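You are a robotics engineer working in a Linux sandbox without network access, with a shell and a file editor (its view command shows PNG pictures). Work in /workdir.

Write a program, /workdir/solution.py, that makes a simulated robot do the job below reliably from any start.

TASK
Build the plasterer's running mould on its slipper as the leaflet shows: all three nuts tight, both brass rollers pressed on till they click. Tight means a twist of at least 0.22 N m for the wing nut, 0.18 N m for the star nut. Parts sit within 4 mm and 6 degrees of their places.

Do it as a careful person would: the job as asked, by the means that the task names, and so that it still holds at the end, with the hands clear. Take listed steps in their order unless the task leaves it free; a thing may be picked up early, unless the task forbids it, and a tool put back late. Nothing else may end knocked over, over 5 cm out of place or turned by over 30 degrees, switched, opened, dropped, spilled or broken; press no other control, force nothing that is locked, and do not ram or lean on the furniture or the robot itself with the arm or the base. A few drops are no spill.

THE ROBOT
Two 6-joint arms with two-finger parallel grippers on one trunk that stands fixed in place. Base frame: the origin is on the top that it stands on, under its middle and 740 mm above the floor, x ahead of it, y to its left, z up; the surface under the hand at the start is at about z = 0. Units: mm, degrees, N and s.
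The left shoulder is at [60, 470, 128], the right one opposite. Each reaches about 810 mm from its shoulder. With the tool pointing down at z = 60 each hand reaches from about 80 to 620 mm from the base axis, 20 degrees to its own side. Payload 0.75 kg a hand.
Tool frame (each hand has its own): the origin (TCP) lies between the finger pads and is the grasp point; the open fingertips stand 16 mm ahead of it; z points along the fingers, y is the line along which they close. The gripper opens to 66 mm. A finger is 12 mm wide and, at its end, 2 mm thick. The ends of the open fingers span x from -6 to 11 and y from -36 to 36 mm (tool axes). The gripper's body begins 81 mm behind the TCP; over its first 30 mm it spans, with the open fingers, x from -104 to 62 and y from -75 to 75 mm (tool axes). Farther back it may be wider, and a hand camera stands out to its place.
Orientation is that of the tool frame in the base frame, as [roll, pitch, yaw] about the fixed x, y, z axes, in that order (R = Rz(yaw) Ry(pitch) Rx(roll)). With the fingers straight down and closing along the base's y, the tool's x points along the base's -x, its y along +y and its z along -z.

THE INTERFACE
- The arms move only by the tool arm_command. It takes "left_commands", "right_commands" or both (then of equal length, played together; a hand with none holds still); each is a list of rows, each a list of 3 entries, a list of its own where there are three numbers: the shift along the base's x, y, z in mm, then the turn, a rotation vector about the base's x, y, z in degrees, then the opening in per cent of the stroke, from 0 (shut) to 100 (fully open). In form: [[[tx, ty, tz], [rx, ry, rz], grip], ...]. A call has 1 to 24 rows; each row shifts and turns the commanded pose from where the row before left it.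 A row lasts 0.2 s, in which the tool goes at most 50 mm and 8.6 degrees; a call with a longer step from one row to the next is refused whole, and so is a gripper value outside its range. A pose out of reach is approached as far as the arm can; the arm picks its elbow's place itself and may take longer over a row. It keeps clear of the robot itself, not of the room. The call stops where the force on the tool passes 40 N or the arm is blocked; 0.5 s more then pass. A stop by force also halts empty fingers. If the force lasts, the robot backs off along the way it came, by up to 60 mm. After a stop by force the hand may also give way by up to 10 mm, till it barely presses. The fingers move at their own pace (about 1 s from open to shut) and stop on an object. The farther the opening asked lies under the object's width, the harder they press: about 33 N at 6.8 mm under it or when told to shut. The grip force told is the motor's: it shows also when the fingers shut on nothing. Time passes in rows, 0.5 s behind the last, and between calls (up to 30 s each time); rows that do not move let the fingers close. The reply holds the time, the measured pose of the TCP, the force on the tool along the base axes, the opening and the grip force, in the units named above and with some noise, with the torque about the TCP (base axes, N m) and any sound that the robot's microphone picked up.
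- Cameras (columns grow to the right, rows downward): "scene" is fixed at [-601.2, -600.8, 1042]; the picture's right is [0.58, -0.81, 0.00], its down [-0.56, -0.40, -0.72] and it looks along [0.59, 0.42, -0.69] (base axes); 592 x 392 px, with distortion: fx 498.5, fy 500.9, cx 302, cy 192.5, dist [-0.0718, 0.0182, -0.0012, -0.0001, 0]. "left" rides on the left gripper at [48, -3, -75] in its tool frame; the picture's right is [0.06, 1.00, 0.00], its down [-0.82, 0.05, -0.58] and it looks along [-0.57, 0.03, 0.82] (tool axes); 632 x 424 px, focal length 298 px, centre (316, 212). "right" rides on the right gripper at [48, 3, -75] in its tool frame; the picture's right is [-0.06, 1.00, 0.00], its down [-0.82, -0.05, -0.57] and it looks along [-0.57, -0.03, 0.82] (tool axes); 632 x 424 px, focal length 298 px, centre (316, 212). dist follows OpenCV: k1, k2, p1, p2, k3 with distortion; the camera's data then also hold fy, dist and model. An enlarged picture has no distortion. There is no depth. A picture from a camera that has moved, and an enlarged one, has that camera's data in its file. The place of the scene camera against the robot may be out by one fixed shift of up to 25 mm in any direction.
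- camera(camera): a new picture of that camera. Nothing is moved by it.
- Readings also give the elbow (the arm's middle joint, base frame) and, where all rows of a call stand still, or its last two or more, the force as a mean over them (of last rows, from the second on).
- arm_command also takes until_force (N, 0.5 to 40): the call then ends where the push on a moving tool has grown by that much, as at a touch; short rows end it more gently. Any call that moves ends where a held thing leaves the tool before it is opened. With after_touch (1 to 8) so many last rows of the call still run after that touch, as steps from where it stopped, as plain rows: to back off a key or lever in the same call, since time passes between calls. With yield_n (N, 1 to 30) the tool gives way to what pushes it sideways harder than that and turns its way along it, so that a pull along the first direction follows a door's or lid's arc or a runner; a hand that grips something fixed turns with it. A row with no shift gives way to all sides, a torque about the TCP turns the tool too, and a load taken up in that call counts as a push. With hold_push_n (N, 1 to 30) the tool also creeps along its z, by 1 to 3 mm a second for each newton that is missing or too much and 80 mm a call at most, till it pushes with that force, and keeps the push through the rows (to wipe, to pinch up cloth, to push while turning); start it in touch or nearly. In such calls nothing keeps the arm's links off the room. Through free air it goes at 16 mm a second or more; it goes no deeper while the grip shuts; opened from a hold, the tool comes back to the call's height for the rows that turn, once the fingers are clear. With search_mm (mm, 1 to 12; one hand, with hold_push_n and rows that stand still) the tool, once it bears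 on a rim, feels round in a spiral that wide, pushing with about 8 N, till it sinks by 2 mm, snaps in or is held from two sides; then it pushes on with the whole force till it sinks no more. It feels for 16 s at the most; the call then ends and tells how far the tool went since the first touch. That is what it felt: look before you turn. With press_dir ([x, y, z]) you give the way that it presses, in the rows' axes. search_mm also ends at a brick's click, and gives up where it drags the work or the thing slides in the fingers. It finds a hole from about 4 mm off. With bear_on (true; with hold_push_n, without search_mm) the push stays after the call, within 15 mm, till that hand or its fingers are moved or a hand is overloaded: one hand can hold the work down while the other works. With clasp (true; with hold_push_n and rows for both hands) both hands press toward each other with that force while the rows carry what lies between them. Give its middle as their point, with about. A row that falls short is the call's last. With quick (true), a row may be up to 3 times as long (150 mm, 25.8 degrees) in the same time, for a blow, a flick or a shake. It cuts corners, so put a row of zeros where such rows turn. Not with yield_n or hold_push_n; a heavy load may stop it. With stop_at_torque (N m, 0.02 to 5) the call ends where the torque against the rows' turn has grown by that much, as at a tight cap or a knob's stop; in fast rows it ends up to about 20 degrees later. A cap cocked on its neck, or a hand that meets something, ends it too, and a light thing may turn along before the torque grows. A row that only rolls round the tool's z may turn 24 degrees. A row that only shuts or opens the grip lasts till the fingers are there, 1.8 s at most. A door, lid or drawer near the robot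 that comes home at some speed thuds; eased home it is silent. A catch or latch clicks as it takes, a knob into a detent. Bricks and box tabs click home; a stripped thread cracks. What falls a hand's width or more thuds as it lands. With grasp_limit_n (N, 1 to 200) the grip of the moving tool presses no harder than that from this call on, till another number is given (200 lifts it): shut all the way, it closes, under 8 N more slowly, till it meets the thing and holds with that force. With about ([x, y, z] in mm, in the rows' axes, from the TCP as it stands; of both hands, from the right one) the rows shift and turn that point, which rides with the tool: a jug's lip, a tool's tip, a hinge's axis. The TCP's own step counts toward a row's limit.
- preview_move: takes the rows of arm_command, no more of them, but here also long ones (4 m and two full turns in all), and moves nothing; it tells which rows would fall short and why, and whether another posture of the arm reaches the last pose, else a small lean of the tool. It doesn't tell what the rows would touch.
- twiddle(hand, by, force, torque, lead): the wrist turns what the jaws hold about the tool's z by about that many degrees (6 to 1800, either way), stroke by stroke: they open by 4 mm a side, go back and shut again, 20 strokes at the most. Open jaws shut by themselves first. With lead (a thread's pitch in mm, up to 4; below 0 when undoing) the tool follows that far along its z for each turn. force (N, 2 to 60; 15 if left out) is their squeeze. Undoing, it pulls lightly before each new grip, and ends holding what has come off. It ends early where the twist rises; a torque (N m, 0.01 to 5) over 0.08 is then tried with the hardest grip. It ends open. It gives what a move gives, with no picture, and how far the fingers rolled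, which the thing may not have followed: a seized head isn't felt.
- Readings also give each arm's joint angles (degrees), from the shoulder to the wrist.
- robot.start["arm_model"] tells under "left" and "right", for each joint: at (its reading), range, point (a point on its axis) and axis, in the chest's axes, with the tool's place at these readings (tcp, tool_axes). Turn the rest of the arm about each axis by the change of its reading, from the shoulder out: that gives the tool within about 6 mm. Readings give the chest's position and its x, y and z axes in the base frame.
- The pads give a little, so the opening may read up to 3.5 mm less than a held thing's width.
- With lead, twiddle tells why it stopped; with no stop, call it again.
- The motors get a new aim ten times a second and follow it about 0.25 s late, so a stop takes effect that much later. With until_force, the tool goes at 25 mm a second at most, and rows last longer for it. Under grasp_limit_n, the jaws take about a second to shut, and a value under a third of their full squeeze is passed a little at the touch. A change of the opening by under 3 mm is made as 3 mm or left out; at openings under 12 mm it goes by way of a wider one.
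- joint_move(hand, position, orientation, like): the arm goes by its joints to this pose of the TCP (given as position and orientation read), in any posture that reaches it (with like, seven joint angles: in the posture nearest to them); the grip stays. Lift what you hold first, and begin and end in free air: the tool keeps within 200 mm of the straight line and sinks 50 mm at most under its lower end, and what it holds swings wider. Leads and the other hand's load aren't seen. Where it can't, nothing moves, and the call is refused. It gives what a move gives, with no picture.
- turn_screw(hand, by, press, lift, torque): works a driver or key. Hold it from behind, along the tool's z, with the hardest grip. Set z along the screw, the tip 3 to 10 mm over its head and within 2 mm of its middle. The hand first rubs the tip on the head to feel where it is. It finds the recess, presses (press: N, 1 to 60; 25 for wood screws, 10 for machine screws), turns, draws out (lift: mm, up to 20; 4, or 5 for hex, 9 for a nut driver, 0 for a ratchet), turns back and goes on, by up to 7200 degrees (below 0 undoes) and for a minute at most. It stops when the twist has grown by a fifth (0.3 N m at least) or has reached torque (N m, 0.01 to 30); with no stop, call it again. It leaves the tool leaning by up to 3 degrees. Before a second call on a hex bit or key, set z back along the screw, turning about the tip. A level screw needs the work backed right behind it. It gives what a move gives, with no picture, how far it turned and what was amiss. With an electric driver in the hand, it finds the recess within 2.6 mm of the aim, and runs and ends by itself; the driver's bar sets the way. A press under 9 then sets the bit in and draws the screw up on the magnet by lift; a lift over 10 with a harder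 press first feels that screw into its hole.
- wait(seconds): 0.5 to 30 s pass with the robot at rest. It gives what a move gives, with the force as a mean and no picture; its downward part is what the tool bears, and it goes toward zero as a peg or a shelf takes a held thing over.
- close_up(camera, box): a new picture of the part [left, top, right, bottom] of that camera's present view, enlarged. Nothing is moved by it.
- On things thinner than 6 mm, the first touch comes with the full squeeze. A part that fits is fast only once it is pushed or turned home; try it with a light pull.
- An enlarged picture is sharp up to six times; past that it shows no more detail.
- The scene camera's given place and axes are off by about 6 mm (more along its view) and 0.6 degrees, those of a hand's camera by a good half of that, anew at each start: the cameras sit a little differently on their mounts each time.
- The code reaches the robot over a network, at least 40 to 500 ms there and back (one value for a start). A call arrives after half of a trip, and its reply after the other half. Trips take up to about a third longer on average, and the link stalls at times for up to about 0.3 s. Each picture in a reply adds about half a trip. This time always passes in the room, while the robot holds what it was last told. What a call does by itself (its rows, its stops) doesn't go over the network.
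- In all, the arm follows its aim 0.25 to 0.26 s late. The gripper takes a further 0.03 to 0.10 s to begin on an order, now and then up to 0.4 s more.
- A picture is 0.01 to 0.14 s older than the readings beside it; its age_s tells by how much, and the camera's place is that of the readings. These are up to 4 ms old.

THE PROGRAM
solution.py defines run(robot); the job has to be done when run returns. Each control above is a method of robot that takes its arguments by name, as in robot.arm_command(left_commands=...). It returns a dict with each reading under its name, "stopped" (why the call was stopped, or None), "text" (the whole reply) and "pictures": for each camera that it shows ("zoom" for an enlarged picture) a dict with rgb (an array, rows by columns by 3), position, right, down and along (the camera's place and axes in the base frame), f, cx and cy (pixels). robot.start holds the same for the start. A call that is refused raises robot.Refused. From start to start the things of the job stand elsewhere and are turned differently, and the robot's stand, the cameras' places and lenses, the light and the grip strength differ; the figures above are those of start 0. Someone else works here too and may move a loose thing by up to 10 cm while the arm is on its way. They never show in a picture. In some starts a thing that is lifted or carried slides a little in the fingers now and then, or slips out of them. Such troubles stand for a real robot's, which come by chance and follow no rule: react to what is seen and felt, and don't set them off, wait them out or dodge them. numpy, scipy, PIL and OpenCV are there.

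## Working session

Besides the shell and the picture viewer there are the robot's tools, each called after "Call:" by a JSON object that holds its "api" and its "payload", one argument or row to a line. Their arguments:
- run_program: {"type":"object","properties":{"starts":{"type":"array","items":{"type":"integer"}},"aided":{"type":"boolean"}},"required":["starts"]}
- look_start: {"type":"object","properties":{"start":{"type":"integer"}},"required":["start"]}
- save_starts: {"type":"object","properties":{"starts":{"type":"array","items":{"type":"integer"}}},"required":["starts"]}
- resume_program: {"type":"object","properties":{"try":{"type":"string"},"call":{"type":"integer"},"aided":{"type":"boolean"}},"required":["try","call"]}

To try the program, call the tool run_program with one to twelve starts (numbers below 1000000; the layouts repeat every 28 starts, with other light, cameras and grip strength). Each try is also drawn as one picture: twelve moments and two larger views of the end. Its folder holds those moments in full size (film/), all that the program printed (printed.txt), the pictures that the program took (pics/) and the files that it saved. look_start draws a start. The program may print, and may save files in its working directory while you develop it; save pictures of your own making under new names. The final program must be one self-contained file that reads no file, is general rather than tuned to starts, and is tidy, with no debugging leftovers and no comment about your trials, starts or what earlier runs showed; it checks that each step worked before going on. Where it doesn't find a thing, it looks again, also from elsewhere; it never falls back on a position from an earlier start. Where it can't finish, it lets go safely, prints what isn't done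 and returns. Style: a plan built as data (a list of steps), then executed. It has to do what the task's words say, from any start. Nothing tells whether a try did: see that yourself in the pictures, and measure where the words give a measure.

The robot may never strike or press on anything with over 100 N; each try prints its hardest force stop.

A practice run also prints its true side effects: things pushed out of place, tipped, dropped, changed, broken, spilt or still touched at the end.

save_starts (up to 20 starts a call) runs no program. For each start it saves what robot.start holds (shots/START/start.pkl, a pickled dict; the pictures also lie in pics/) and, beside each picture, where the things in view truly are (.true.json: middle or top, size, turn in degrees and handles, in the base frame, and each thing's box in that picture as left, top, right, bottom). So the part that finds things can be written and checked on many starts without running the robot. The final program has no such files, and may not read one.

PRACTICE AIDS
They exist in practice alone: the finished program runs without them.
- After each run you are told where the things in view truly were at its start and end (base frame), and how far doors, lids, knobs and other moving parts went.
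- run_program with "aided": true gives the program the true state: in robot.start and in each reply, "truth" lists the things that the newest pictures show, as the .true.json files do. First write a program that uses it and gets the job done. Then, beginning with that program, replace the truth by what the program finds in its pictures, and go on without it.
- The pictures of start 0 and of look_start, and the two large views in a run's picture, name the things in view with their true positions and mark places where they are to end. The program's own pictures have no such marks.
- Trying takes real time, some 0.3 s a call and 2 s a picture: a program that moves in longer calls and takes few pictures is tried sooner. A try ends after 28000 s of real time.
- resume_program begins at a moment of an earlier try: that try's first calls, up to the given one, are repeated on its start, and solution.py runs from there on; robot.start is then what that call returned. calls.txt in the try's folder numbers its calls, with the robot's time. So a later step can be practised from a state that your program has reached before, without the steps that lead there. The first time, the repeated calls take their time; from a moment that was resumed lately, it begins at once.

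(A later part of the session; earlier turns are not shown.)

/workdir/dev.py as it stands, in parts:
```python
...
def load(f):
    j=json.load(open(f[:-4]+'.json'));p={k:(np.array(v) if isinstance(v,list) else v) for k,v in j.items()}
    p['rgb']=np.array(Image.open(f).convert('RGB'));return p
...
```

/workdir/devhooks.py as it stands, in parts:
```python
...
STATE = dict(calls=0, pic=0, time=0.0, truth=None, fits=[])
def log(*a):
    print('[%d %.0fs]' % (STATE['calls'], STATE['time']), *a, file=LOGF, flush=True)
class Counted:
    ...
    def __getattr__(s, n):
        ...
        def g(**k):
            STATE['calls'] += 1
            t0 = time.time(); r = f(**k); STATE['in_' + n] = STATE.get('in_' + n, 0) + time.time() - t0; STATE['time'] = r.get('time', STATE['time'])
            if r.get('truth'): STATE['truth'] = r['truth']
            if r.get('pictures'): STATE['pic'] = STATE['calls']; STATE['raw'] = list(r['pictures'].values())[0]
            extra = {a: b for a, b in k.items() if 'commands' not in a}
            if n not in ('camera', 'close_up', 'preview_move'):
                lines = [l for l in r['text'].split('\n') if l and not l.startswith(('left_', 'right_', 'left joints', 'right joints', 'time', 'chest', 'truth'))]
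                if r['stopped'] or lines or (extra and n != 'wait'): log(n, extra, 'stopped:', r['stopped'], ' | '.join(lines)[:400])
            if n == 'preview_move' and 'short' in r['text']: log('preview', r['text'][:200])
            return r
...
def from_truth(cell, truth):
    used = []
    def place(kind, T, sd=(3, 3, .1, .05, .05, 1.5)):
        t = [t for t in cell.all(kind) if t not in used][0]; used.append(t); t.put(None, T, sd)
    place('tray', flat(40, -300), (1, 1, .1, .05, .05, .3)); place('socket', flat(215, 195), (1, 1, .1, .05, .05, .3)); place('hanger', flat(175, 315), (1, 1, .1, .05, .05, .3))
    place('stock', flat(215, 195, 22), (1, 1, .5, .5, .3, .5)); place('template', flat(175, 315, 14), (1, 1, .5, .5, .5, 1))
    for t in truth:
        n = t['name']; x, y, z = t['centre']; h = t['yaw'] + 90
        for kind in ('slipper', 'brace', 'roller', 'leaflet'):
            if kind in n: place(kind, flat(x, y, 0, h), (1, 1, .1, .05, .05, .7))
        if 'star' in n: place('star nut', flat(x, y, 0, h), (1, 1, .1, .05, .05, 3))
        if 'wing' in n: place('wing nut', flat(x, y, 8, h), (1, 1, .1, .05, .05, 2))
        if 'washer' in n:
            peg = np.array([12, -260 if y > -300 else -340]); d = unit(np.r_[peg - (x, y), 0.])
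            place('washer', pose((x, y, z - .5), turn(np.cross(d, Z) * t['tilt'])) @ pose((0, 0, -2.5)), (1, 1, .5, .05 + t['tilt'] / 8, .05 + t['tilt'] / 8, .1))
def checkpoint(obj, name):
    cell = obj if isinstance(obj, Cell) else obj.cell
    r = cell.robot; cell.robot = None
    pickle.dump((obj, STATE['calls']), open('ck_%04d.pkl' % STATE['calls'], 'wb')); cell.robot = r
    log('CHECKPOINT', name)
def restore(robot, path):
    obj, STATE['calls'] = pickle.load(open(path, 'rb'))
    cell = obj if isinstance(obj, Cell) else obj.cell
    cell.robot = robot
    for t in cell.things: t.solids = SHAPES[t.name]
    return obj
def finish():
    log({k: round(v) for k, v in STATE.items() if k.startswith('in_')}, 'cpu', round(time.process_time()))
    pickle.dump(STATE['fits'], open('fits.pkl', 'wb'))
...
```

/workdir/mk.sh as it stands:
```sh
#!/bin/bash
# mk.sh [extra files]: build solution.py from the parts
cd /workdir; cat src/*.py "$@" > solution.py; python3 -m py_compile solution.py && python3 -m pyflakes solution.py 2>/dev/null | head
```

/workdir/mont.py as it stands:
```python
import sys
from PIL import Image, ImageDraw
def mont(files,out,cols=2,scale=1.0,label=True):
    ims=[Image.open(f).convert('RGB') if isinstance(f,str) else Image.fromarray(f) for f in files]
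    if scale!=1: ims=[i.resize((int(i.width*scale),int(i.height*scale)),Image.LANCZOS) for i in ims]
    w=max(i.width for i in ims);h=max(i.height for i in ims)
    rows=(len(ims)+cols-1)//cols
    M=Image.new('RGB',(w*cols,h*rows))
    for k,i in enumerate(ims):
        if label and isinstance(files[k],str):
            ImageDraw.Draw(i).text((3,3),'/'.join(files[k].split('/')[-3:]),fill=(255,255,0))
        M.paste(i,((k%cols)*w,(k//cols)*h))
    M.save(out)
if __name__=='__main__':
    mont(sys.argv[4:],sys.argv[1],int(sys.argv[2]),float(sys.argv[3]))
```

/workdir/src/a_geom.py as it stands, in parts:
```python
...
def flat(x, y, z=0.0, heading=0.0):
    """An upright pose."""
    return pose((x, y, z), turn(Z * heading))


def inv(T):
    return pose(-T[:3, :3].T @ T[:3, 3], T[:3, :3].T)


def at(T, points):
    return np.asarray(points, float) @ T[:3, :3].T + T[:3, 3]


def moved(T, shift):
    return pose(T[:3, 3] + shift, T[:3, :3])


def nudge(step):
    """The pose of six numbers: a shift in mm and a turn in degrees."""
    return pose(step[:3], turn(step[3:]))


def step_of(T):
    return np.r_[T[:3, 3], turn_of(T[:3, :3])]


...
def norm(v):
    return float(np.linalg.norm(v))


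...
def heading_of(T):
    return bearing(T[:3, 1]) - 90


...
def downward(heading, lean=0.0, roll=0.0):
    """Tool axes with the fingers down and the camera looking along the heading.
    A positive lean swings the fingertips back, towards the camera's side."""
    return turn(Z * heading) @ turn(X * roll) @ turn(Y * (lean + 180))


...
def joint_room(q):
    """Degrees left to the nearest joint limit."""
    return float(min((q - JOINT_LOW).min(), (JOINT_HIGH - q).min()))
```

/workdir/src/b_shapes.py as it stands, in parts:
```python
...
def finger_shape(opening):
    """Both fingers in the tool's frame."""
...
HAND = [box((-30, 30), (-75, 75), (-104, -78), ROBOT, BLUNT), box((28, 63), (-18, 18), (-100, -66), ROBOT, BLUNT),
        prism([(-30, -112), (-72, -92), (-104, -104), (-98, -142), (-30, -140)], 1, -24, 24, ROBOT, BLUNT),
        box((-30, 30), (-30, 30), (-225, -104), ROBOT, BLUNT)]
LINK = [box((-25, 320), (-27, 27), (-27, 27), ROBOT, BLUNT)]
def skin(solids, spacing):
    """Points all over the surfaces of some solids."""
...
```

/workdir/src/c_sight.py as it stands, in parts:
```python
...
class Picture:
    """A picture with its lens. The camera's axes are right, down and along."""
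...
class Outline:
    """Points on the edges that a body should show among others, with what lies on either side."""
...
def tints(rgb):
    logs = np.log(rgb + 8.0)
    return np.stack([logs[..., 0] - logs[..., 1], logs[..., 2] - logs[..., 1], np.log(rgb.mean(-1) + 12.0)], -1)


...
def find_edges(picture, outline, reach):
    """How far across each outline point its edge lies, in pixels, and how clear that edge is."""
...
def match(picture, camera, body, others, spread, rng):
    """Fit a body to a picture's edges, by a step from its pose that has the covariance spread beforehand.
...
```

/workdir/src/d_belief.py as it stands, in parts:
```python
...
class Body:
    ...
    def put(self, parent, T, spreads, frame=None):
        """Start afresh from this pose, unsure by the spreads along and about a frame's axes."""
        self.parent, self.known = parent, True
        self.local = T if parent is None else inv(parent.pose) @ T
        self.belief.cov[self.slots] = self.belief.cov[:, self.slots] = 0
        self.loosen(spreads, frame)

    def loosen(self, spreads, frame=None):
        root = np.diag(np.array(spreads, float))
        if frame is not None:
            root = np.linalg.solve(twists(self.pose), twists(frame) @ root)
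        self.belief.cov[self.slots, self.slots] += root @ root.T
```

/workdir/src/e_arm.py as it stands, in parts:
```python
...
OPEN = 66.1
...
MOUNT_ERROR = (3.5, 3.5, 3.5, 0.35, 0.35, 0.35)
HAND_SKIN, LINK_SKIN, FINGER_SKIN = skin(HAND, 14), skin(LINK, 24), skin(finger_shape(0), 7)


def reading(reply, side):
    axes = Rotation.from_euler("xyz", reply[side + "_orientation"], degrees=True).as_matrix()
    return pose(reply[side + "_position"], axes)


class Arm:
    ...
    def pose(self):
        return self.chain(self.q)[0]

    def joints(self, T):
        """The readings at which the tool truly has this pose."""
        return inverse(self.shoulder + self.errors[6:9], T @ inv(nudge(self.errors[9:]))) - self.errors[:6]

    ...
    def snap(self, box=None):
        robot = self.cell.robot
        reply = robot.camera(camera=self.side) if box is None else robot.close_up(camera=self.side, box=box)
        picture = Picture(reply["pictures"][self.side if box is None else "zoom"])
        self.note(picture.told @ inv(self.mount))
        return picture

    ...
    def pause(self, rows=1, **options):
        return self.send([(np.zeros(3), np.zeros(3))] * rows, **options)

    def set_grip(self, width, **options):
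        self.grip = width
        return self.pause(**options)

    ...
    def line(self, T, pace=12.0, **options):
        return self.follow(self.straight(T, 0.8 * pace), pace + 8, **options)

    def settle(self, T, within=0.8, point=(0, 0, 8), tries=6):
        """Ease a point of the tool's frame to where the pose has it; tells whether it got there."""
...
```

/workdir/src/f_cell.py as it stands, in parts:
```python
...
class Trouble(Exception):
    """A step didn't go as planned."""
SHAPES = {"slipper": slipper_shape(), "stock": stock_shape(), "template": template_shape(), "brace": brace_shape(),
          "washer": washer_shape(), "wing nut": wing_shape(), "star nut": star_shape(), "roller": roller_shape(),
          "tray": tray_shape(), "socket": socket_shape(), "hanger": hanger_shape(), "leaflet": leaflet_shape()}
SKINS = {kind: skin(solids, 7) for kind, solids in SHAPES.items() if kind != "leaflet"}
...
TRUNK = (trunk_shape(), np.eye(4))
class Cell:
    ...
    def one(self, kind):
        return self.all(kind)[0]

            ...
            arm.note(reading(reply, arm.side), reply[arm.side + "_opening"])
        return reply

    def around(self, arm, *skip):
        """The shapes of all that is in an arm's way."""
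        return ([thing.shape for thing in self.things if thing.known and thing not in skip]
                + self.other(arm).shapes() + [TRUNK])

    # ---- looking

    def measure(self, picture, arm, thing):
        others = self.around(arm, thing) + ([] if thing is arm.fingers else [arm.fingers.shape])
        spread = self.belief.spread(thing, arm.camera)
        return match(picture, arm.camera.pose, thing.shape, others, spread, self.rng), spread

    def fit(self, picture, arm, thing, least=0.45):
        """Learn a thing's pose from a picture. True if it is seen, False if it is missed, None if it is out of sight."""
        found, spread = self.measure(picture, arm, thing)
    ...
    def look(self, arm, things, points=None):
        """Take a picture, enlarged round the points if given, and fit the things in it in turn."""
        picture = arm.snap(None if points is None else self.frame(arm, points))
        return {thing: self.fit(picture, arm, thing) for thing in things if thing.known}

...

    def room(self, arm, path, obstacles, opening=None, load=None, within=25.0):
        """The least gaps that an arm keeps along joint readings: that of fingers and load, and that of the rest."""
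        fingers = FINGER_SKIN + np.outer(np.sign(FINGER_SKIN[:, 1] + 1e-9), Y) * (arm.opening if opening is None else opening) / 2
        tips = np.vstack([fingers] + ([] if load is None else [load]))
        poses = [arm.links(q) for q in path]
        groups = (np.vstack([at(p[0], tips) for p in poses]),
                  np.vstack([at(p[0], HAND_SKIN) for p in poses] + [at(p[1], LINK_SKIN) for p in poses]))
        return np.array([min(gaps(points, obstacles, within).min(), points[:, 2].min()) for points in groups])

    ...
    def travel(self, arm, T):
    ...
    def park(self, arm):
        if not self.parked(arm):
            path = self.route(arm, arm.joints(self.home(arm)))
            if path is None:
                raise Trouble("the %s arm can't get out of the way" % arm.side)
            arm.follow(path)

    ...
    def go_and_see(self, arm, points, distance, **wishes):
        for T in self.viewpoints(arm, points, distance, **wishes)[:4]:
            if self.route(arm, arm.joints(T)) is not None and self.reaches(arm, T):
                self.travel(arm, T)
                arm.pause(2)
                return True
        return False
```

```bash
cd /workdir && python3 - <<'E'
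import re
p='src/e_arm.py'; s=open(p).read()
s=s.replace("HAND_SKIN, LINK_SKIN, FINGER_SKIN = skin(HAND, 14), skin(LINK, 24), skin(finger_shape(0), 7)",
"""HAND_SKIN, LINK_SKIN = skin(HAND, 12), skin(LINK, 24)
FINGER_SKIN = np.vstack([skin(finger_shape(8)[0::4], 4.5), skin(finger_shape(8), 10)])""")
open(p,'w').write(s)
p='src/f_cell.py'; s=open(p).read()
s=s.replace("""    def room(self, arm, path, obstacles, opening=None, load=None, within=25.0):
        \"\"\"The least gaps that an arm keeps along joint readings: that of fingers and load, and that of the rest.\"\"\"
        fingers = FINGER_SKIN + np.outer(np.sign(FINGER_SKIN[:, 1] + 1e-9), Y) * (arm.opening if opening is None else opening) / 2
""","""    def room(self, arm, path, obstacles, opening=None, load=None, within=25.0, floor=0.0):
        \"\"\"The least gaps that an arm keeps along joint readings: that of fingers and load, and that of the rest.\"\"\"
        fingers = finger_skin(arm.opening if opening is None else opening)
""")
s=s.replace("points[:, 2].min()) for points in groups])","points[:, 2].min() - floor) for points in groups])")
open(p,'w').write(s)
p='src/e_arm.py'; s=open(p).read()
s=s.replace("def reading(reply, side):","""def finger_skin(opening):
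    return FINGER_SKIN + np.outer(np.sign(FINGER_SKIN[:, 1]), Y) * (opening - 8) / 2


def reading(reply, side):""")
open(p,'w').write(s)
p='devhooks.py'; s=open(p).read()
s=s.replace("'chest', 'truth'))]","'chest', 'truth', 'stops so far', 'stopped in'))]")
open(p,'w').write(s)
E
cat > src/g_hands.py <<'E'


# ---------------------------------------------------------------- grips

Grip = namedtuple("Grip", "pose width cost")
Move = namedtuple("Move", "grip goal opening")
PADS = np.array([3.15, 0.0, 10.5])


def pinch(point, heading, lean):
    """The tool's pose with the ends of its pads on both sides of a point."""
    axes = downward(heading, lean)
    return pose(point - axes @ PADS, axes)


def grips(point, width, headings, leans, cost=0.0):
    return [Grip(pinch(np.array(point, float), heading, lean), width, cost + (lean / 35) ** 2)
            for heading in headings for lean in leans]


def low_grips(above, width, headings, leans):
    """Grips whose lowest corner stays that far above the thing's foot."""
    return [grip for lean in leans for grip in grips(
        Z * (above + 5 * np.sqrt(2) * np.cos(np.radians(abs(lean) - 45))), width, headings, [lean])]


ALL_ROUND, LEANS = range(0, 360, 15), range(-56, 57, 7)
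GRIPS = {
    "slipper": grips((41.7, 0, 17), 32.6, (90, 270), range(-12, 13, 6)),
    "stock": grips((14, 0, 106), 18, (0, 180), range(-28, 29, 7)),
    "template": grips((-42.5, -10.75, 137), 2.5, (0, 180), range(-28, 29, 7)),
    "brace": grips((0, 23, 54), 15.8, (90, 270), range(-42, 43, 7)),
    "washer": low_grips(0.4, 21, ALL_ROUND, LEANS),
    "wing nut": low_grips(2.0, 15, (90, 270), LEANS) + grips((0, 0, 16), 41, (0, 180), LEANS, 0.5),
    "star nut": grips((0, 0, 22.5), 30, range(0, 360, 60), LEANS),
    "roller": low_grips(4.0, 24, ALL_ROUND, LEANS),
}


def lowest(kind, T):
    return float(at(T, SKINS[kind])[:, 2].min())


def above(bodies, level):
    """Bodies without the solids that end at that level or below."""
    kept = [([solid for solid in solids if at(T, solid.corners)[:, 2].max() > level + 0.7], T) for solids, T in bodies]
    return [body for body in kept if body[0]]


def cached(function):
    """Remembers a function of a tool pose and further plain values."""
    known = {}

    def lookup(T, *rest):
        key = (tuple(np.round(T[:3].ravel() * 20).astype(int)), rest)
        if key not in known:
            known[key] = function(T, *rest)
        return known[key]
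    return lookup


# ---------------------------------------------------------------- taking and putting

class Hands:
    """Taking things and putting them somewhere."""

    def __init__(self, cell):
        self.cell = cell

    @staticmethod
    def strain(arm, T):
        """How ill a tool pose suits an arm; infinite where it is out of reach."""
        q = arm.joints(T)
        if joint_room(q) < 1.0 or joint_room(arm.joints(moved(T, Z * 30))) < 0.3:
            return np.inf
        return 1.0 / joint_room(q) + 0.3 * (q[3] / 60) ** 2 + (max(50 - q[2], 0) / 30) ** 2 + 0.2 * (q[5] / 170) ** 2

    def crowding(self, arm, T, opening, obstacles, level):
        """How narrow it is for the hand to go straight down to a pose over a support; infinite if it can't."""
        if at(T, finger_skin(opening))[:, 2].min() < level - 0.3 or at(T, HAND_SKIN)[:, 2].min() < level + 9:
            return np.inf
        path = [arm.joints(moved(T, Z * rise)) for rise in (0, 6, 15, 30)]
        fingers, rest = self.cell.room(arm, path, obstacles, opening, within=16, floor=-16)
        return 3 / fingers + 12 / rest if fingers > 1.2 and rest > 5 else np.inf

    def choose(self, arm, thing, start, goals, suits=None, later=()):
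        """The best way for an arm to take a thing from a pose to one of the goals; None if there is none."""
        obstacles = [body.shape for body in self.cell.things if body.known and body is not thing] + [TRUNK, *later]
        levels = lowest(thing.name, start), max(lowest(thing.name, goals[0]), goals[0][2, 3])
        blocks = [above(obstacles, level) for level in levels]
        strain = cached(lambda T: self.strain(arm, T))
        crowding = cached(lambda T, opening, end: self.crowding(arm, T, opening, blocks[end], levels[end]))
        rated = []
        for grip in GRIPS[thing.name]:
            cost = grip.cost + strain(start @ grip.pose)
            for goal in goals if cost < np.inf else ():
                if suits is None or suits(goal @ grip.pose):
                    rated.append((cost + strain(goal @ grip.pose), len(rated), grip, goal))
        best = (np.inf, None)
        for cost, _, grip, goal in sorted(rated):
            if cost + 1.9 >= best[0]:
                break
            for slack in (14, 8):
                opening = min(grip.width + slack, OPEN)
                total = cost + 4 / slack + crowding(start @ grip.pose, opening, 0)
                if total < best[0]:
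                    total += crowding(goal @ grip.pose, grip.width + 8, 1)
                    best = min(best, (total, Move(grip, goal, opening)), key=lambda pair: pair[0])
        return best[1]

    def watch(self, arm, thing, *others):
        """Look at a thing, first in the whole view with all round it and then enlarged."""
        cell = self.cell
        cell.look(arm, [*others, thing])
        return cell.look(arm, [thing, *others], at(thing.pose, SKINS[thing.name]))[thing]

    def take(self, arm, thing, move):
        cell, grip = self.cell, move.grip
        top = at(thing.pose, SKINS[thing.name])[:, 2].max()
        hover = Z * max(top + 14 - at(thing.pose @ grip.pose, PADS)[2], 25)
        arm.set_grip(move.opening)
        cell.travel(arm, moved(thing.pose @ grip.pose, hover))
        arm.pause()
        if not self.watch(arm, thing, *cell.landmarks(thing)):
            raise Trouble("the %s isn't where it was" % thing.name)
        arm.settle(moved(thing.pose @ grip.pose, hover - Z * 4), 1.5)
        arm.line(moved(thing.pose @ grip.pose, Z * 4))
        cell.look(arm, [thing], at(thing.pose, SKINS[thing.name]))
        arm.settle(moved(thing.pose @ grip.pose, Z * 2), 1.0, tries=3)
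        arm.line(thing.pose @ grip.pose, free=False)
        off = step_of(inv(arm.pose) @ thing.pose @ grip.pose)
        arm.set_grip(0)
        if not -4.5 < arm.opening - grip.width < 3.5:
            raise Trouble("the fingers missed the %s" % thing.name)
        held = arm.pose @ nudge(off * (1, 0, 1, 0, 1, 0)) @ inv(grip.pose)
        thing.put(arm, held, (1.2, 0.6, 1.2, 1.5, 3, 2), arm.pose @ pose(PADS))
        arm.load = thing

    def lift(self, arm, height):
        arm.line(moved(arm.pose, Z * height))

    def tool_for(self, arm, T):
        """The tool's pose that brings its load to this pose."""
        return T @ inv(arm.load.local)
E
python3 - <<'E'
p='/workdir/src/f_cell.py'; s=open(p).read()
s=s.replace("""    # ---- looking
""","""    def landmarks(self, thing):
        \"\"\"The larger things near a thing, which show where a camera is.\"\"\"
        return [body for body in self.things if body.name in ("slipper", "tray", "socket", "stock", "brace")
                and body is not thing and body.known and not isinstance(body.parent, Arm)
                and norm(body.pose[:3, 3] - thing.pose[:3, 3]) < 200]

    # ---- looking
""")
open(p,'w').write(s)
E
cat > exp2.py <<'E'
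def show(c,A,name):
    p=A.snap(); Image.fromarray(p.rgb).save('v_%04d_%s.jpg'%(STATE['calls'],name))
def run(robot):
    robot=Counted(robot);t0=time.time()
    c=restore(robot,'/workdir/runs/010_start2/ck_0018.pkl');L,R=c.arms;H=Hands(c)
    S,K=c.one('slipper'),c.one('stock')
    try:
        A=L;goal=flat(208,-5,0,0)
        m=H.choose(A,S,S.pose,[goal]);log('move',step_of(m.grip.pose),m.opening)
        top=H.take(A,S,m);log('opening',A.opening)
        A.line(H.tool_for(A,goal),pace=8,free=False);A.pause(2)
        S.loosen((1,1,.3,.3,.3,5));c.look(A,[S]);log('slipper',step_of(S.pose))
        A.line(H.tool_for(A,goal),pace=8,free=False);A.pause(2)
        S.loosen((1,1,.3,.3,.3,2));c.look(A,[S]);log('slipper',step_of(S.pose))
        A.set_grip(42);T=S.pose;S.put(None,flat(T[0,3],T[1,3],0,heading_of(T)),(2,2,.1,.05,.05,2));A.load=None
        H.lift(A,70);c.look(A,[S,K]);log('slipper',step_of(S.pose))
        checkpoint(c,'centred')
        goal=lambda:S.pose@flat(0,0,22)
        m=H.choose(A,K,K.pose,[goal()]);log('move',step_of(m.grip.pose),m.opening)
        H.take(A,K,m);log('opening',A.opening);H.lift(A,45);c.look(A,[K,c.one('socket')]);log('in hand',step_of(K.local@m.grip.pose))
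        c.travel(A,H.tool_for(A,moved(goal(),Z*45)));A.pause(1);c.look(A,[S,K]);
        A.settle(H.tool_for(A,moved(goal(),Z*24)));c.look(A,[S,K],at(goal(),[[-60,0,0],[60,0,0],[0,0,60]]))
        checkpoint(c,'stock over')
        c.go_and_see(R,at(goal(),[[-30,0,0],[30,0,0],[0,0,10]]),200,slopes=(25,40));c.look(R,[S,K]);c.look(R,[S,K],at(goal(),[[-60,0,0],[60,0,0],[0,0,60]]))
        A.settle(H.tool_for(A,moved(goal(),Z*21)),.6,point=at(K.local,[0,0,-18]));log('before',step_of(inv(goal())@K.pose))
        for d in (10,0,-4):
            r=A.line(H.tool_for(A,moved(goal(),Z*d)),pace=5,free=False);log('down',d,step_of(inv(goal())@K.pose),r['left_force'])
        K.loosen((.5,.5,1,1,1,1));S.loosen((1,1,0,0,0,.5));c.look(R,[S,K]);log('seen',step_of(inv(goal())@K.pose))
        A.set_grip(32);K.put(S,goal(),(.3,.3,.5,.3,.3,.5));A.load=None;H.lift(A,60);c.look(R,[S,K]);log('seated',step_of(K.local))
        c.park(R);c.park(L);checkpoint(c,'stock in')
    except Exception: log(traceback.format_exc())
    finish();print('real',time.time()-t0)
E
./mk.sh devhooks.py exp2.py
```

```text
(no output)
```

Call:
{"api": "resume_program", "payload": {
  "try": "010_start2",
  "call": 18,
  "aided": true
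}}

```text
start 2: the program ran to its end; ended at 113 s after 68 calls; force stops 0; side effects: none; picture: runs/011_start2/film.png
truly, at the start (base frame, mm): mould slipper middle [212.0, -24.0, 27.0], turned -74.0 degrees; mould stock middle [215.0, 195.0, 83.0], turned -90.0 degrees; zinc template middle [161.0, 314.0, 89.0], turned -90.0 degrees; mould brace middle [177.0, -349.0, 48.0], turned -92.0 degrees; thick washer middle [23.0, -282.0, 11.0], turned -101.0 degrees; mould brace middle [256.0, -340.0, 48.0], turned -117.0 degrees; thick washer middle [16.0, -320.0, 11.0], turned -88.0 degrees; wing nut middle [81.0, -267.0, 20.0], turned -61.0 degrees; guide roller middle [136.0, 157.0, 9.0], turned -88.0 degrees; wing nut middle [67.0, -329.0, 20.0], turned -98.0 degrees; guide roller middle [-2.0, 285.0, 9.0], turned -76.0 degrees; star nut middle [-5.0, 228.0, 15.0], turned -63.0 degrees; masking tape roll middle [510.0, 450.0, 18.0], turned -90.0 degrees; leaflet middle [485.0, -46.0, 133.0], turned -86.0 degrees
truly, at the end (base frame, mm): mould slipper middle [208.0, -8.0, 27.0], turned -90.0 degrees; mould stock middle [207.0, -8.0, 83.0], turned -90.0 degrees; zinc template middle [161.0, 314.0, 89.0], turned -90.0 degrees; mould brace middle [177.0, -349.0, 48.0], turned -92.0 degrees; thick washer middle [23.0, -282.0, 11.0], turned -101.0 degrees; mould brace middle [256.0, -340.0, 48.0], turned -117.0 degrees; thick washer middle [16.0, -320.0, 11.0], turned -88.0 degrees; wing nut middle [81.0, -267.0, 20.0], turned -61.0 degrees; guide roller middle [136.0, 157.0, 9.0], turned -88.0 degrees; wing nut middle [67.0, -329.0, 20.0], turned -98.0 degrees; guide roller middle [-2.0, 285.0, 9.0], turned -76.0 degrees; star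 nut middle [-5.0, 228.0, 15.0], turned -63.0 degrees; masking tape roll middle [510.0, 450.0, 18.0], turned -90.0 degrees; leaflet middle [485.0, -46.0, 133.0], turned -86.0 degrees
real 137.10230159759521
```

```bash
cd /workdir && cat runs/011_start2/log.txt | cut -c1-170; python3 mont.py v/a.png 4 0.5 runs/011_start2/ov/*.jpg
```

```text
[18 0s] move [ 41.7  -3.1  27.5 127.3 127.3  -0. ] 46.6
[22 41s]   fit 22 left slipper q 0.61 n 240 step [ 1.6  0.7 -1.   0.  -0.1  0. ] sd [1.1 1.1 1.3 0.3 0.3 0.3]
[23 41s]   fit 23 left slipper q 0.62 n 242 step [ 0.   0.1  0.   0.  -0.  -0. ] sd [0.3 0.3 0.4 0.2 0.2 0.1]
[29 47s]   fit 29 left slipper q 0.44 n 244 step [ 0.4  0.2  0.1 -0.   0.  -0. ] sd [0.5 0.5 0.5 0.2 0.2 0.2]
[33 51s] opening 32.2
[36 53s]   fit 36 left slipper q 0.53 n 238 step [-0.1 -1.6  0.6 -0.  -0.5  0.2] sd [1.3 2.4 1.7 3.  1.5 5.4]
[36 53s] slipper [208.3  -8.1   0.1   0.1  -0.5   0.9]
[39 55s]   fit 39 left slipper q 0.48 n 240 step [ 0.1  0.  -0.2  0.2 -0.2  0. ] sd [1.  1.  0.4 0.4 0.4 2. ]
[39 55s] slipper [208.   -6.6   0.3   0.   -0.3   0.1]
[42 59s]   fit 42 left slipper q 0.65 n 242 step [ 0.3 -0.5 -0.2 -0.  -0.1  0.1] sd [2.2 2.2 0.7 0.2 0.2 2. ]
[42 59s] slipper [208.   -6.9  -0.   -0.   -0.    0.1]
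[42 59s] CHECKPOINT centred
[42 59s] move [  18.4    0.   116.    -0.  -173.    -0. ] 32
[46 66s]   fit 46 left socket q 0.55 n 139 step [-1.3 -0.2 -0.9 -0.1  0.1 -0.1] sd [1.5 1.3 1.2 0.3 0.3 0.3]
[46 66s]   fit 46 left stock q 0.97 n 1402 step [-0.   0.4  0.3 -0.1  0.  -0.4] sd [0.6 0.4 1.  0.3 0.3 0.3]
[47 66s]   fit 47 left stock q 0.98 n 292 step [ 0.   0.   0.2  0.   0.  -0. ] sd [0.5 0.2 0.9 0.1 0.3 0.1]
[47 66s]   fit 47 left socket q 0.53 n 140 step [-0.   0.  -0.1 -0.  -0.  -0. ] sd [0.5 0.2 0.8 0.2 0.2 0.2]
[51 70s]   fit 51 left stock q 0.90 n 306 step [ 0.5  0.2  0.5 -0.   0.3 -0.1] sd [0.6 0.5 0.8 0.1 0.3 0.1]
[54 73s] opening 17.7
[56 74s]   fit 56 left stock q 1.00 n 237 step [-2.1 -0.1  0.3 -0.1  1.5 -0. ] sd [5.6 2.9 1.4 1.5 3.  2. ]
[56 74s]   fit 56 left socket q 0.97 n 68 step [ 0.  -0.1  0.  -0.   0.   0.1] sd [0.6 0.6 0.5 0.2 0.2 0.2]
[56 74s] in hand [-1.1  0.1 -0.8  0.1  1.2  0. ]
[59 79s]   fit 59 left slipper q 0.69 n 283 step [ 4.5  0.2 -0.1  0.  -0.3 -0. ] sd [1.2 1.1 0.9 0.2 0.2 0.3]
[59 79s]   fit 59 left stock q 0.80 n 127 step [-0.1  0.3 -0.1  0.1  0.1 -0. ] sd [0.6 2.1 0.3 1.  0.5 0.1]
[66 85s]   fit 66 left slipper q 0.67 n 195 step [-0.2 -0.1 -0.1 -0.   0.  -0. ] sd [0.5 0.5 0.4 0.2 0.2 0.2]
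[66 85s] CHECKPOINT stock over
[70 90s]   fit 70 right slipper q 0.87 n 277 step [-3.4  2.1  0.3  0.2  0.1  0.3] sd [1.4 1.4 1.4 0.3 0.3 0.3]
[70 90s]   fit 70 right stock q 0.55 n 235 step [ 1.9 -1.8 -0.6 -0.7 -0.  -0.1] sd [0.7 1.7 0.6 0.8 0.5 0.2]
[71 90s]   fit 71 right slipper q 0.61 n 242 step [ 0.1  0.  -0.4  0.   0.  -0.1] sd [0.3 0.3 0.3 0.1 0.2 0.1]
[71 90s]   fit 71 right stock q 0.30 n 246 step [ 1.1  0.3  0.3  0.2 -0.3 -0.1] sd [0.4 0.9 0.2 0.5 0.2 0.1]
[77 96s] before [ 0.2  0.  21.7 -0.  -0.1 -0.3]
[78 97s] down 10 [-0.  -2.9 16.7 -0.8 -0.3  0.2] [1.1, -2.1, 13.6]
[79 98s] down 0 [-0.6 -4.6 13.  -1.6 -0.5  0.2] [-0.6, 0.7, 16.1]
[80 100s] down -4 [-0.6 -6.1 11.4 -1.9 -0.6  0.2] [-1.3, 0.0, 16.6]
[81 100s]   fit 81 right slipper q 0.89 n 239 step [-0.1  0.5  0.   0.  -0.   0. ] sd [1.  1.  0.2 0.1 0.1 0.5]
[81 100s]   fit 81 right stock q 0.59 n 240 step [ 0.8 -0.2  4.5 -0.9 -0.5  0.6] sd [0.7 1.1 1.1 1.1 1.  1. ]
[81 100s] seen [ 0.2 -6.5 15.7 -2.8 -1.1  0.8]
[84 104s]   fit 84 right slipper q 0.88 n 241 step [ 0.1  0.  -0.1 -0.  -0.  -0. ] sd [0.3 0.3 0.2 0.1 0.1 0.1]
[84 104s]   fit 84 right stock q 0.90 n 230 step [-0.2 -0.1  0.3 -0.2 -0.2  0.4] sd [0.4 0.4 0.5 0.3 0.3 0.5]
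[84 104s] seated [-0.1 -0.  22.2 -0.2 -0.1  0.3]
[86 113s] CHECKPOINT stock in
[86 113s] {'in_arm_command': 108, 'in_camera': 18, 'in_close_up': 3, 'in_preview_move': 1} cpu 8
```

View /workdir/v/a.png

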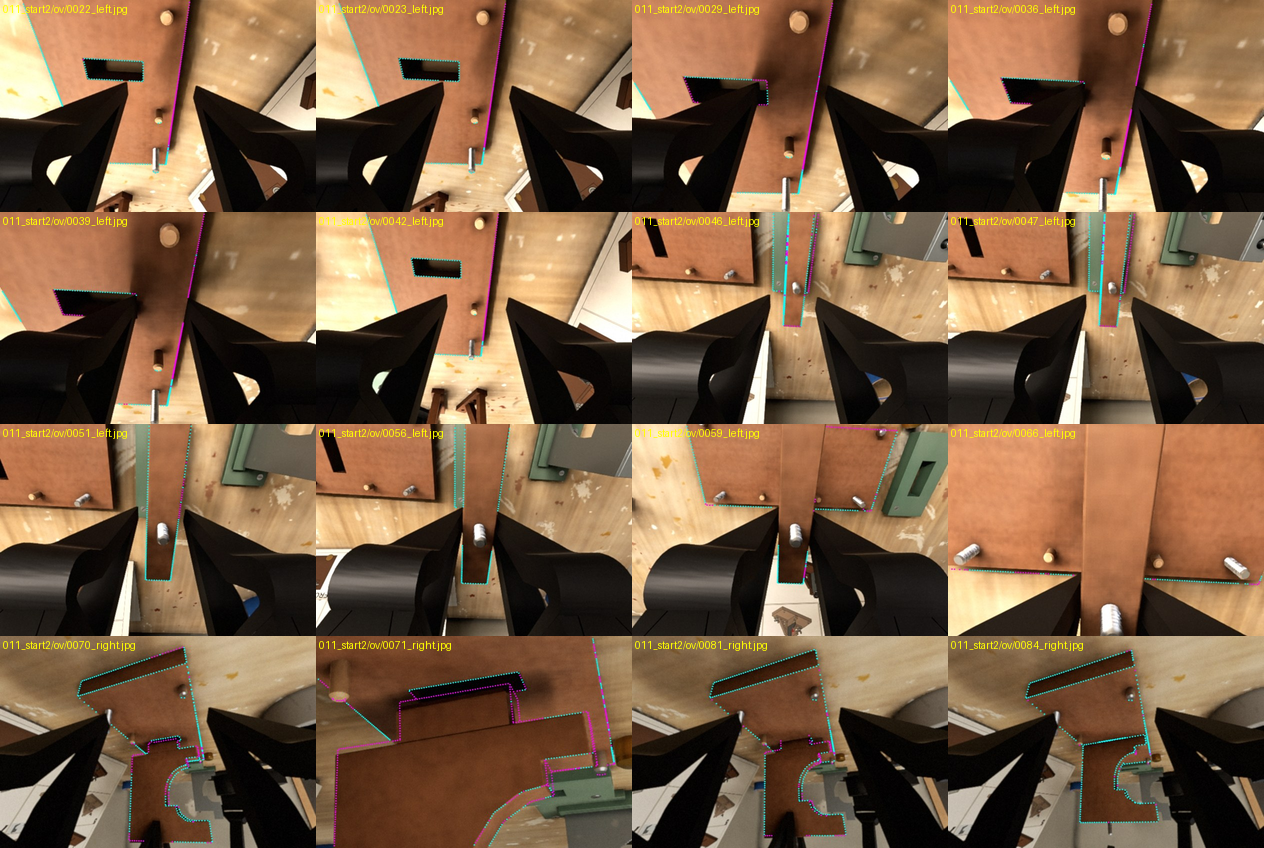

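```bash
cd /workdir && ls runs/011_start2/pics | grep png | tr '\n' ' '; python3 mont.py v/a.png 2 1 runs/011_start2/ov/0070*.jpg runs/011_start2/ov/0071*.jpg runs/011_start2/ov/0081*.jpg runs/011_start2/ov/0059*.jpg
```

```text
030_left.png 031_left.png 038_left.png 046_left.png 049_left.png 053_left.png 058_left.png 059_left.png 063_left.png 069_left.png 073_left.png 081_zoom.png 086_right.png 087_zoom.png 099_right.png 102_right.png 
```

View /workdir/v/a.png

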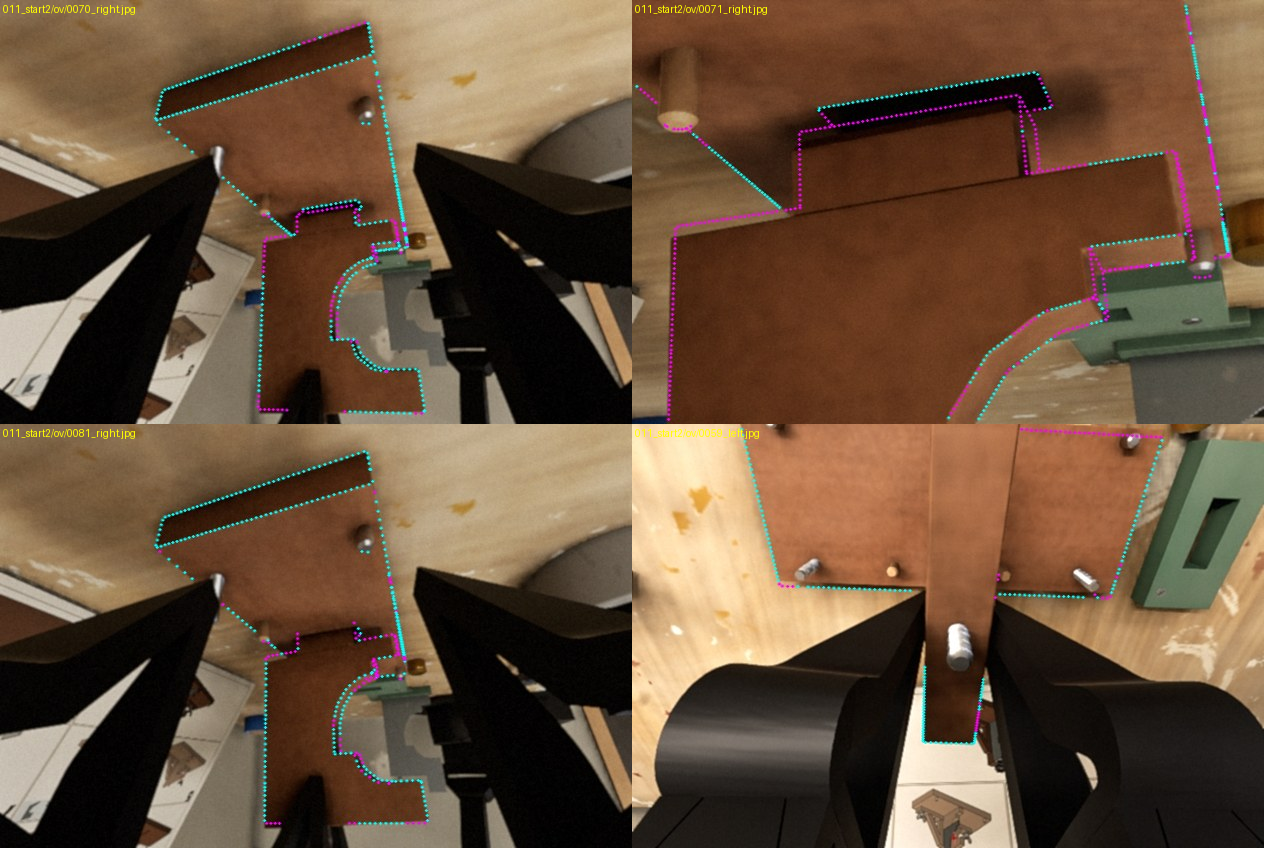

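```bash
cd /workdir && cat > off.py <<'E'
# offline helpers: exec(open('off.py').read())
import os,glob,json,pickle,sys
os.environ['OMP_NUM_THREADS']='1'
exec(''.join(open(f).read() for f in sorted(glob.glob('/workdir/src/*.py'))))
from PIL import Image
np.set_printoptions(precision=2, suppress=True, linewidth=200)
rng=np.random.default_rng(0)
def load_pic(path):
    d=json.load(open(path[:-4]+'.json'));d['rgb']=np.array(Image.open(path).convert('RGB'));return Picture(d)
def run_pics(run):
    calls=[int(l.split()[0]) for l in open(run+'/calls.txt') if l.split()[-1] in('camera','close_up')]
    files=[f for f in sorted(glob.glob(run+'/pics/*.png')) if not os.path.basename(f).startswith('000')]
    return dict(zip(calls[-len(files):],files))
def others_of(f):
    op,links=f['arm2']
    return [(SHAPES[n],T) for n,T in f['others']]+[(finger_shape(op),links[0]),(HAND,links[0]),(LINK,links[1]),(LINK,links[2]),TRUNK,(finger_shape(f['opening']),f['tool'])]
def overlay(pic,cam,body,others,im=None):
    im=pic.rgb.copy() if im is None else im
    o=Outline(pic,cam,body,others,5)
    if len(o.points):
        off,w=find_edges(pic,o,3)
        for p,a,b in zip(o.pixels,off,w): cv2.circle(im,tuple(int(v) for v in np.round(p*8)),7,(0,255,255) if b>.25 and abs(a)<1.2 else (255,0,255),-1,cv2.LINE_AA,3)
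    return im
E
cat > t1.py <<'E'
exec(open('off.py').read())
run='runs/011_start2';P=run_pics(run);F=pickle.load(open(run+'/fits.pkl','rb'))
ims=[]
for f in F:
    if f['kind']!='slipper':continue
    pic=load_pic(P[f['pic']])
    sp=np.diag(np.square([3,3,3,1.,1.,1.]))
    m=match(pic,f['cam'],(SHAPES['slipper'],f['T']),others_of(f),sp,rng)
    print(f['pic'],f['side'],'q %.2f->%.2f'%(f['q'],m.quality),m.step,'sd',np.sqrt(np.diag(np.linalg.inv(m.weight+np.linalg.inv(sp)))),step_of(f['T']))
    if f['pic'] in(23,42,59,66): ims.append(overlay(pic,f['cam'],(SHAPES['slipper'],f['T']@nudge(m.step)),others_of(f)))
Image.fromarray(np.vstack([np.hstack(ims[:2]),np.hstack(ims[2:])])).save('v/a.png')
E
python3 t1.py; tail -3 runs/011_start2/calls.txt
```

```text
22 left q 0.61->0.63 [ 0.1   0.11  0.21  0.08 -0.19 -0.02] sd [0.25 0.27 0.44 0.19 0.35 0.14] [213.39 -22.19  -1.05   0.02  -0.16  16.13]
23 left q 0.62->0.64 [ 0.08  0.13  0.17  0.04 -0.16 -0.02] sd [0.24 0.27 0.42 0.19 0.34 0.13] [212.05 -23.28  -0.01  -0.01  -0.06  16.1 ]
29 left q 0.44->0.45 [ 0.06  0.09  0.08  0.02 -0.03 -0.03] sd [0.19 0.23 0.32 0.16 0.3  0.11] [212.37 -22.99   0.02  -0.05   0.02  16.1 ]
36 left q 0.53->0.53 [-0.04  0.13  0.16  0.1  -0.24  0.05] sd [0.18 0.23 0.27 0.18 0.3  0.11] [208.26  -8.15   0.07   0.12  -0.46   0.9 ]
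39 left q 0.48->0.52 [-0.18  0.07  0.07  0.09 -0.29  0.12] sd [0.25 0.25 0.31 0.19 0.3  0.15] [208.04  -6.58   0.29   0.05  -0.28   0.05]
42 left q 0.65->0.65 [-0.    0.02  0.07  0.03 -0.23  0.02] sd [0.32 0.33 0.64 0.27 0.43 0.16] [208.15  -7.01  -0.18  -0.01  -0.07   0.06]
59 left q 0.69->0.70 [ 0.27  0.04 -0.16 -0.09  0.33 -0.04] sd [0.2  0.53 0.23 0.52 0.37 0.18] [212.53  -6.88  -0.14   0.04  -0.3    0.09]
66 left q 0.67->0.62 [-0.13 -0.01 -0.06 -0.01  0.    0.02] sd [0.98 1.9  2.45 0.86 0.99 0.34] [209.03  -7.11  -0.13  -0.01   0.03   0.03]
70 right q 0.87->0.84 [ 0.03  1.77 -0.75  0.55  0.19 -0.03] sd [0.21 0.49 0.4  0.17 0.21 0.1 ] [205.81  -4.89   0.33   0.22   0.1    0.4 ]
71 right q 0.61->0.63 [-0.1   0.43 -0.17  0.22 -0.13 -0.08] sd [0.16 0.59 0.27 0.11 0.17 0.09] [208.59  -6.66  -0.4    0.05   0.02  -0.01]
81 right q 0.89->0.84 [-0.03  1.28  1.06  0.97  0.01 -0.02] sd [0.22 0.4  0.64 0.23 0.21 0.11] [208.47  -6.17  -0.     0.04  -0.05   0.05]
84 right q 0.88->0.89 [ 0.4   1.36 -0.98  0.24 -0.34 -0.2 ] sd [0.23 0.55 0.45 0.17 0.22 0.11] [208.47  -6.29  -0.08   0.    -0.06   0.02]
84 103.6 s camera
85 107.6 s arm_command
86 112.6 s arm_command
```

View /workdir/v/a.png

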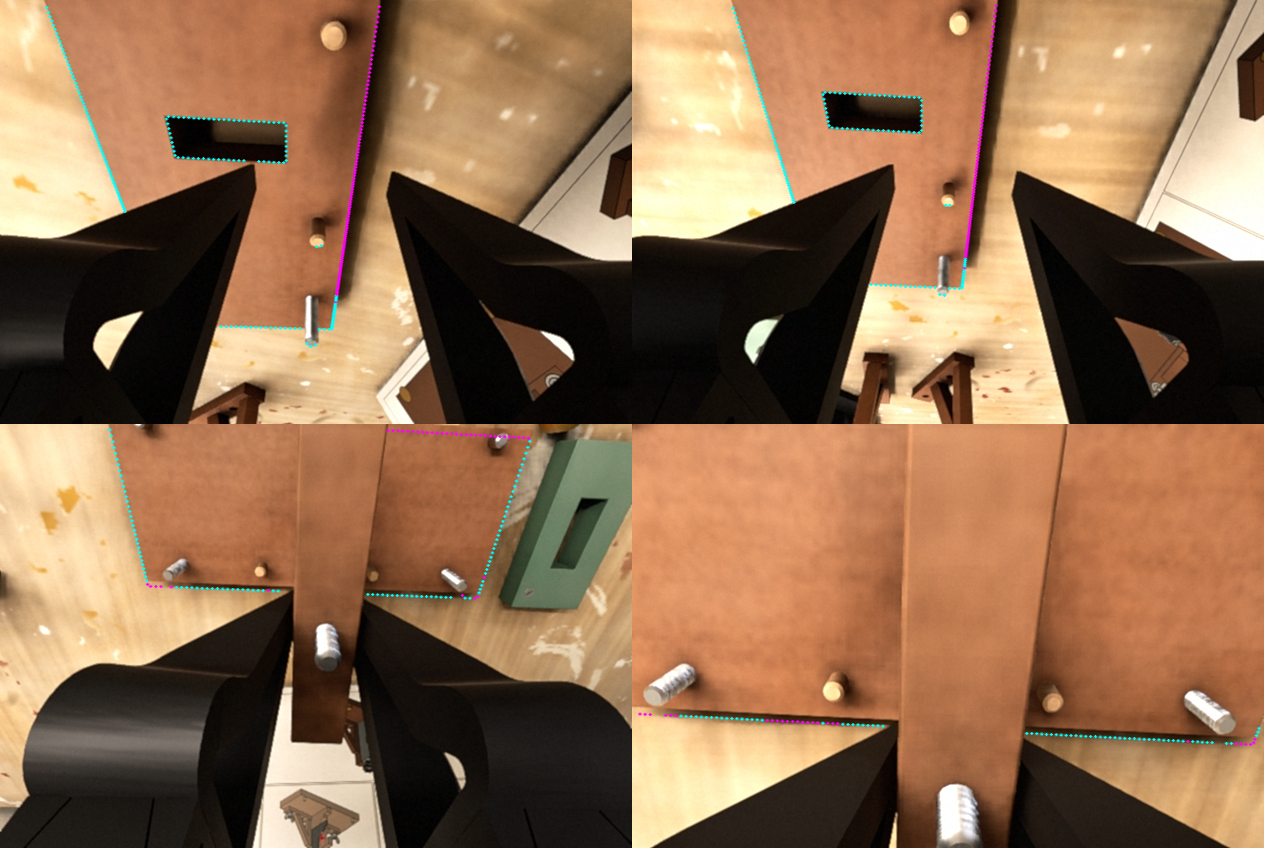

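```bash
cd /workdir && cat > t2.py <<'E'
exec(open('off.py').read())
run='runs/011_start2';P=run_pics(run)
for n,x,y0,y1 in((59,220,158,178),(59,410,162,182),(66,150,282,304)):
    pic=load_pic(P[n]);a=pic.smooth[y0:y1,x];t=tints(a)
    print(n);print(' '.join('%3d'%v for v in a.mean(1)));print(' '.join('%3d'%v for v in t[:,0]*100));print(' '.join('%3d'%v for v in t[:,1]*100))
pic=load_pic(P[23]);a=pic.smooth[100,358:392];t=tints(a)
print(' '.join('%3d'%v for v in a.mean(1)));print(' '.join('%3d'%v for v in t[:,0]*100));print(' '.join('%3d'%v for v in t[:,1]*100))
for n in P: 
    pic=load_pic(P[n]);b=pic.rgb.mean(-1);print(n,np.percentile(b,[50,75,90]),end='; ')
E
python3 t2.py
```

```text
59
114  98  63  40  39  46  71 111 144 157 159 160 163 167 167 168 172 176 178 181
 44  43  46  46  39  35  30  24  22  21  21  20  20  20  21  21  20  19  19  19
-38 -39 -50 -66 -61 -59 -46 -36 -33 -33 -34 -34 -34 -33 -33 -33 -33 -32 -32 -31
59
 74  74  74  73  68  61  62  66  69  74  82  91  96 100 104 108 109 110 110 111
 50  50  48  47  42  35  27  24  23  24  25  24  23  23  23  23  23  24  24  24
-49 -50 -48 -44 -42 -42 -36 -32 -34 -35 -34 -34 -34 -34 -35 -34 -33 -33 -33 -34
66
134 134 133 132 132 135 137 124  80  34  24  28  33  39  46  57  73  96 125 151 164 167
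 46  46  45  46  47  46  43  42  46  59  55  45  39  36  35  33  31  28  25  23  22  22
-43 -44 -45 -44 -43 -41 -38 -37 -48 -88 -90 -66 -58 -56 -54 -50 -46 -42 -38 -34 -34 -35
 74  74  75  75  76  76  68  43  17  10  11  12  13  16  18  21  23  25  27  32  35  38  41  44  47  50  51  53  55  58  61  67  74  81
 47  48  49  48  47  46  44  49  63  60  47  42  41  44  44  42  41  39  37  34  33  33  32  32  31  30  31  31  31  31  30  29  28  28
-46 -44 -44 -45 -43 -40 -38 -46 -62 -59 -45 -45 -51 -51 -53 -55 -57 -62 -60 -56 -56 -56 -54 -51 -50 -50 -50 -49 -47 -46 -46 -44 -43 -41
22 [132.67 170.67 222.  ]; 23 [116.33 150.67 202.67]; 29 [ 94.33 136.67 164.  ]; 36 [ 84. 142. 163.]; 39 [ 77.   130.   149.67]; 42 [139.33 194.   225.  ]; 46 [106.33 146.33 181.  ]; 47 [104. 143. 177.]; 51 [ 96.   131.33 161.67]; 56 [ 92.67 131.67 164.  ]; 59 [105.67 141.33 205.33]; 66 [135.   154.   166.67]; 70 [ 77.67 119.67 166.  ]; 71 [ 66.    85.33 105.  ]; 81 [ 74.67 116.   158.67]; 84 [ 78.33 123.33 159.  ]; 
```

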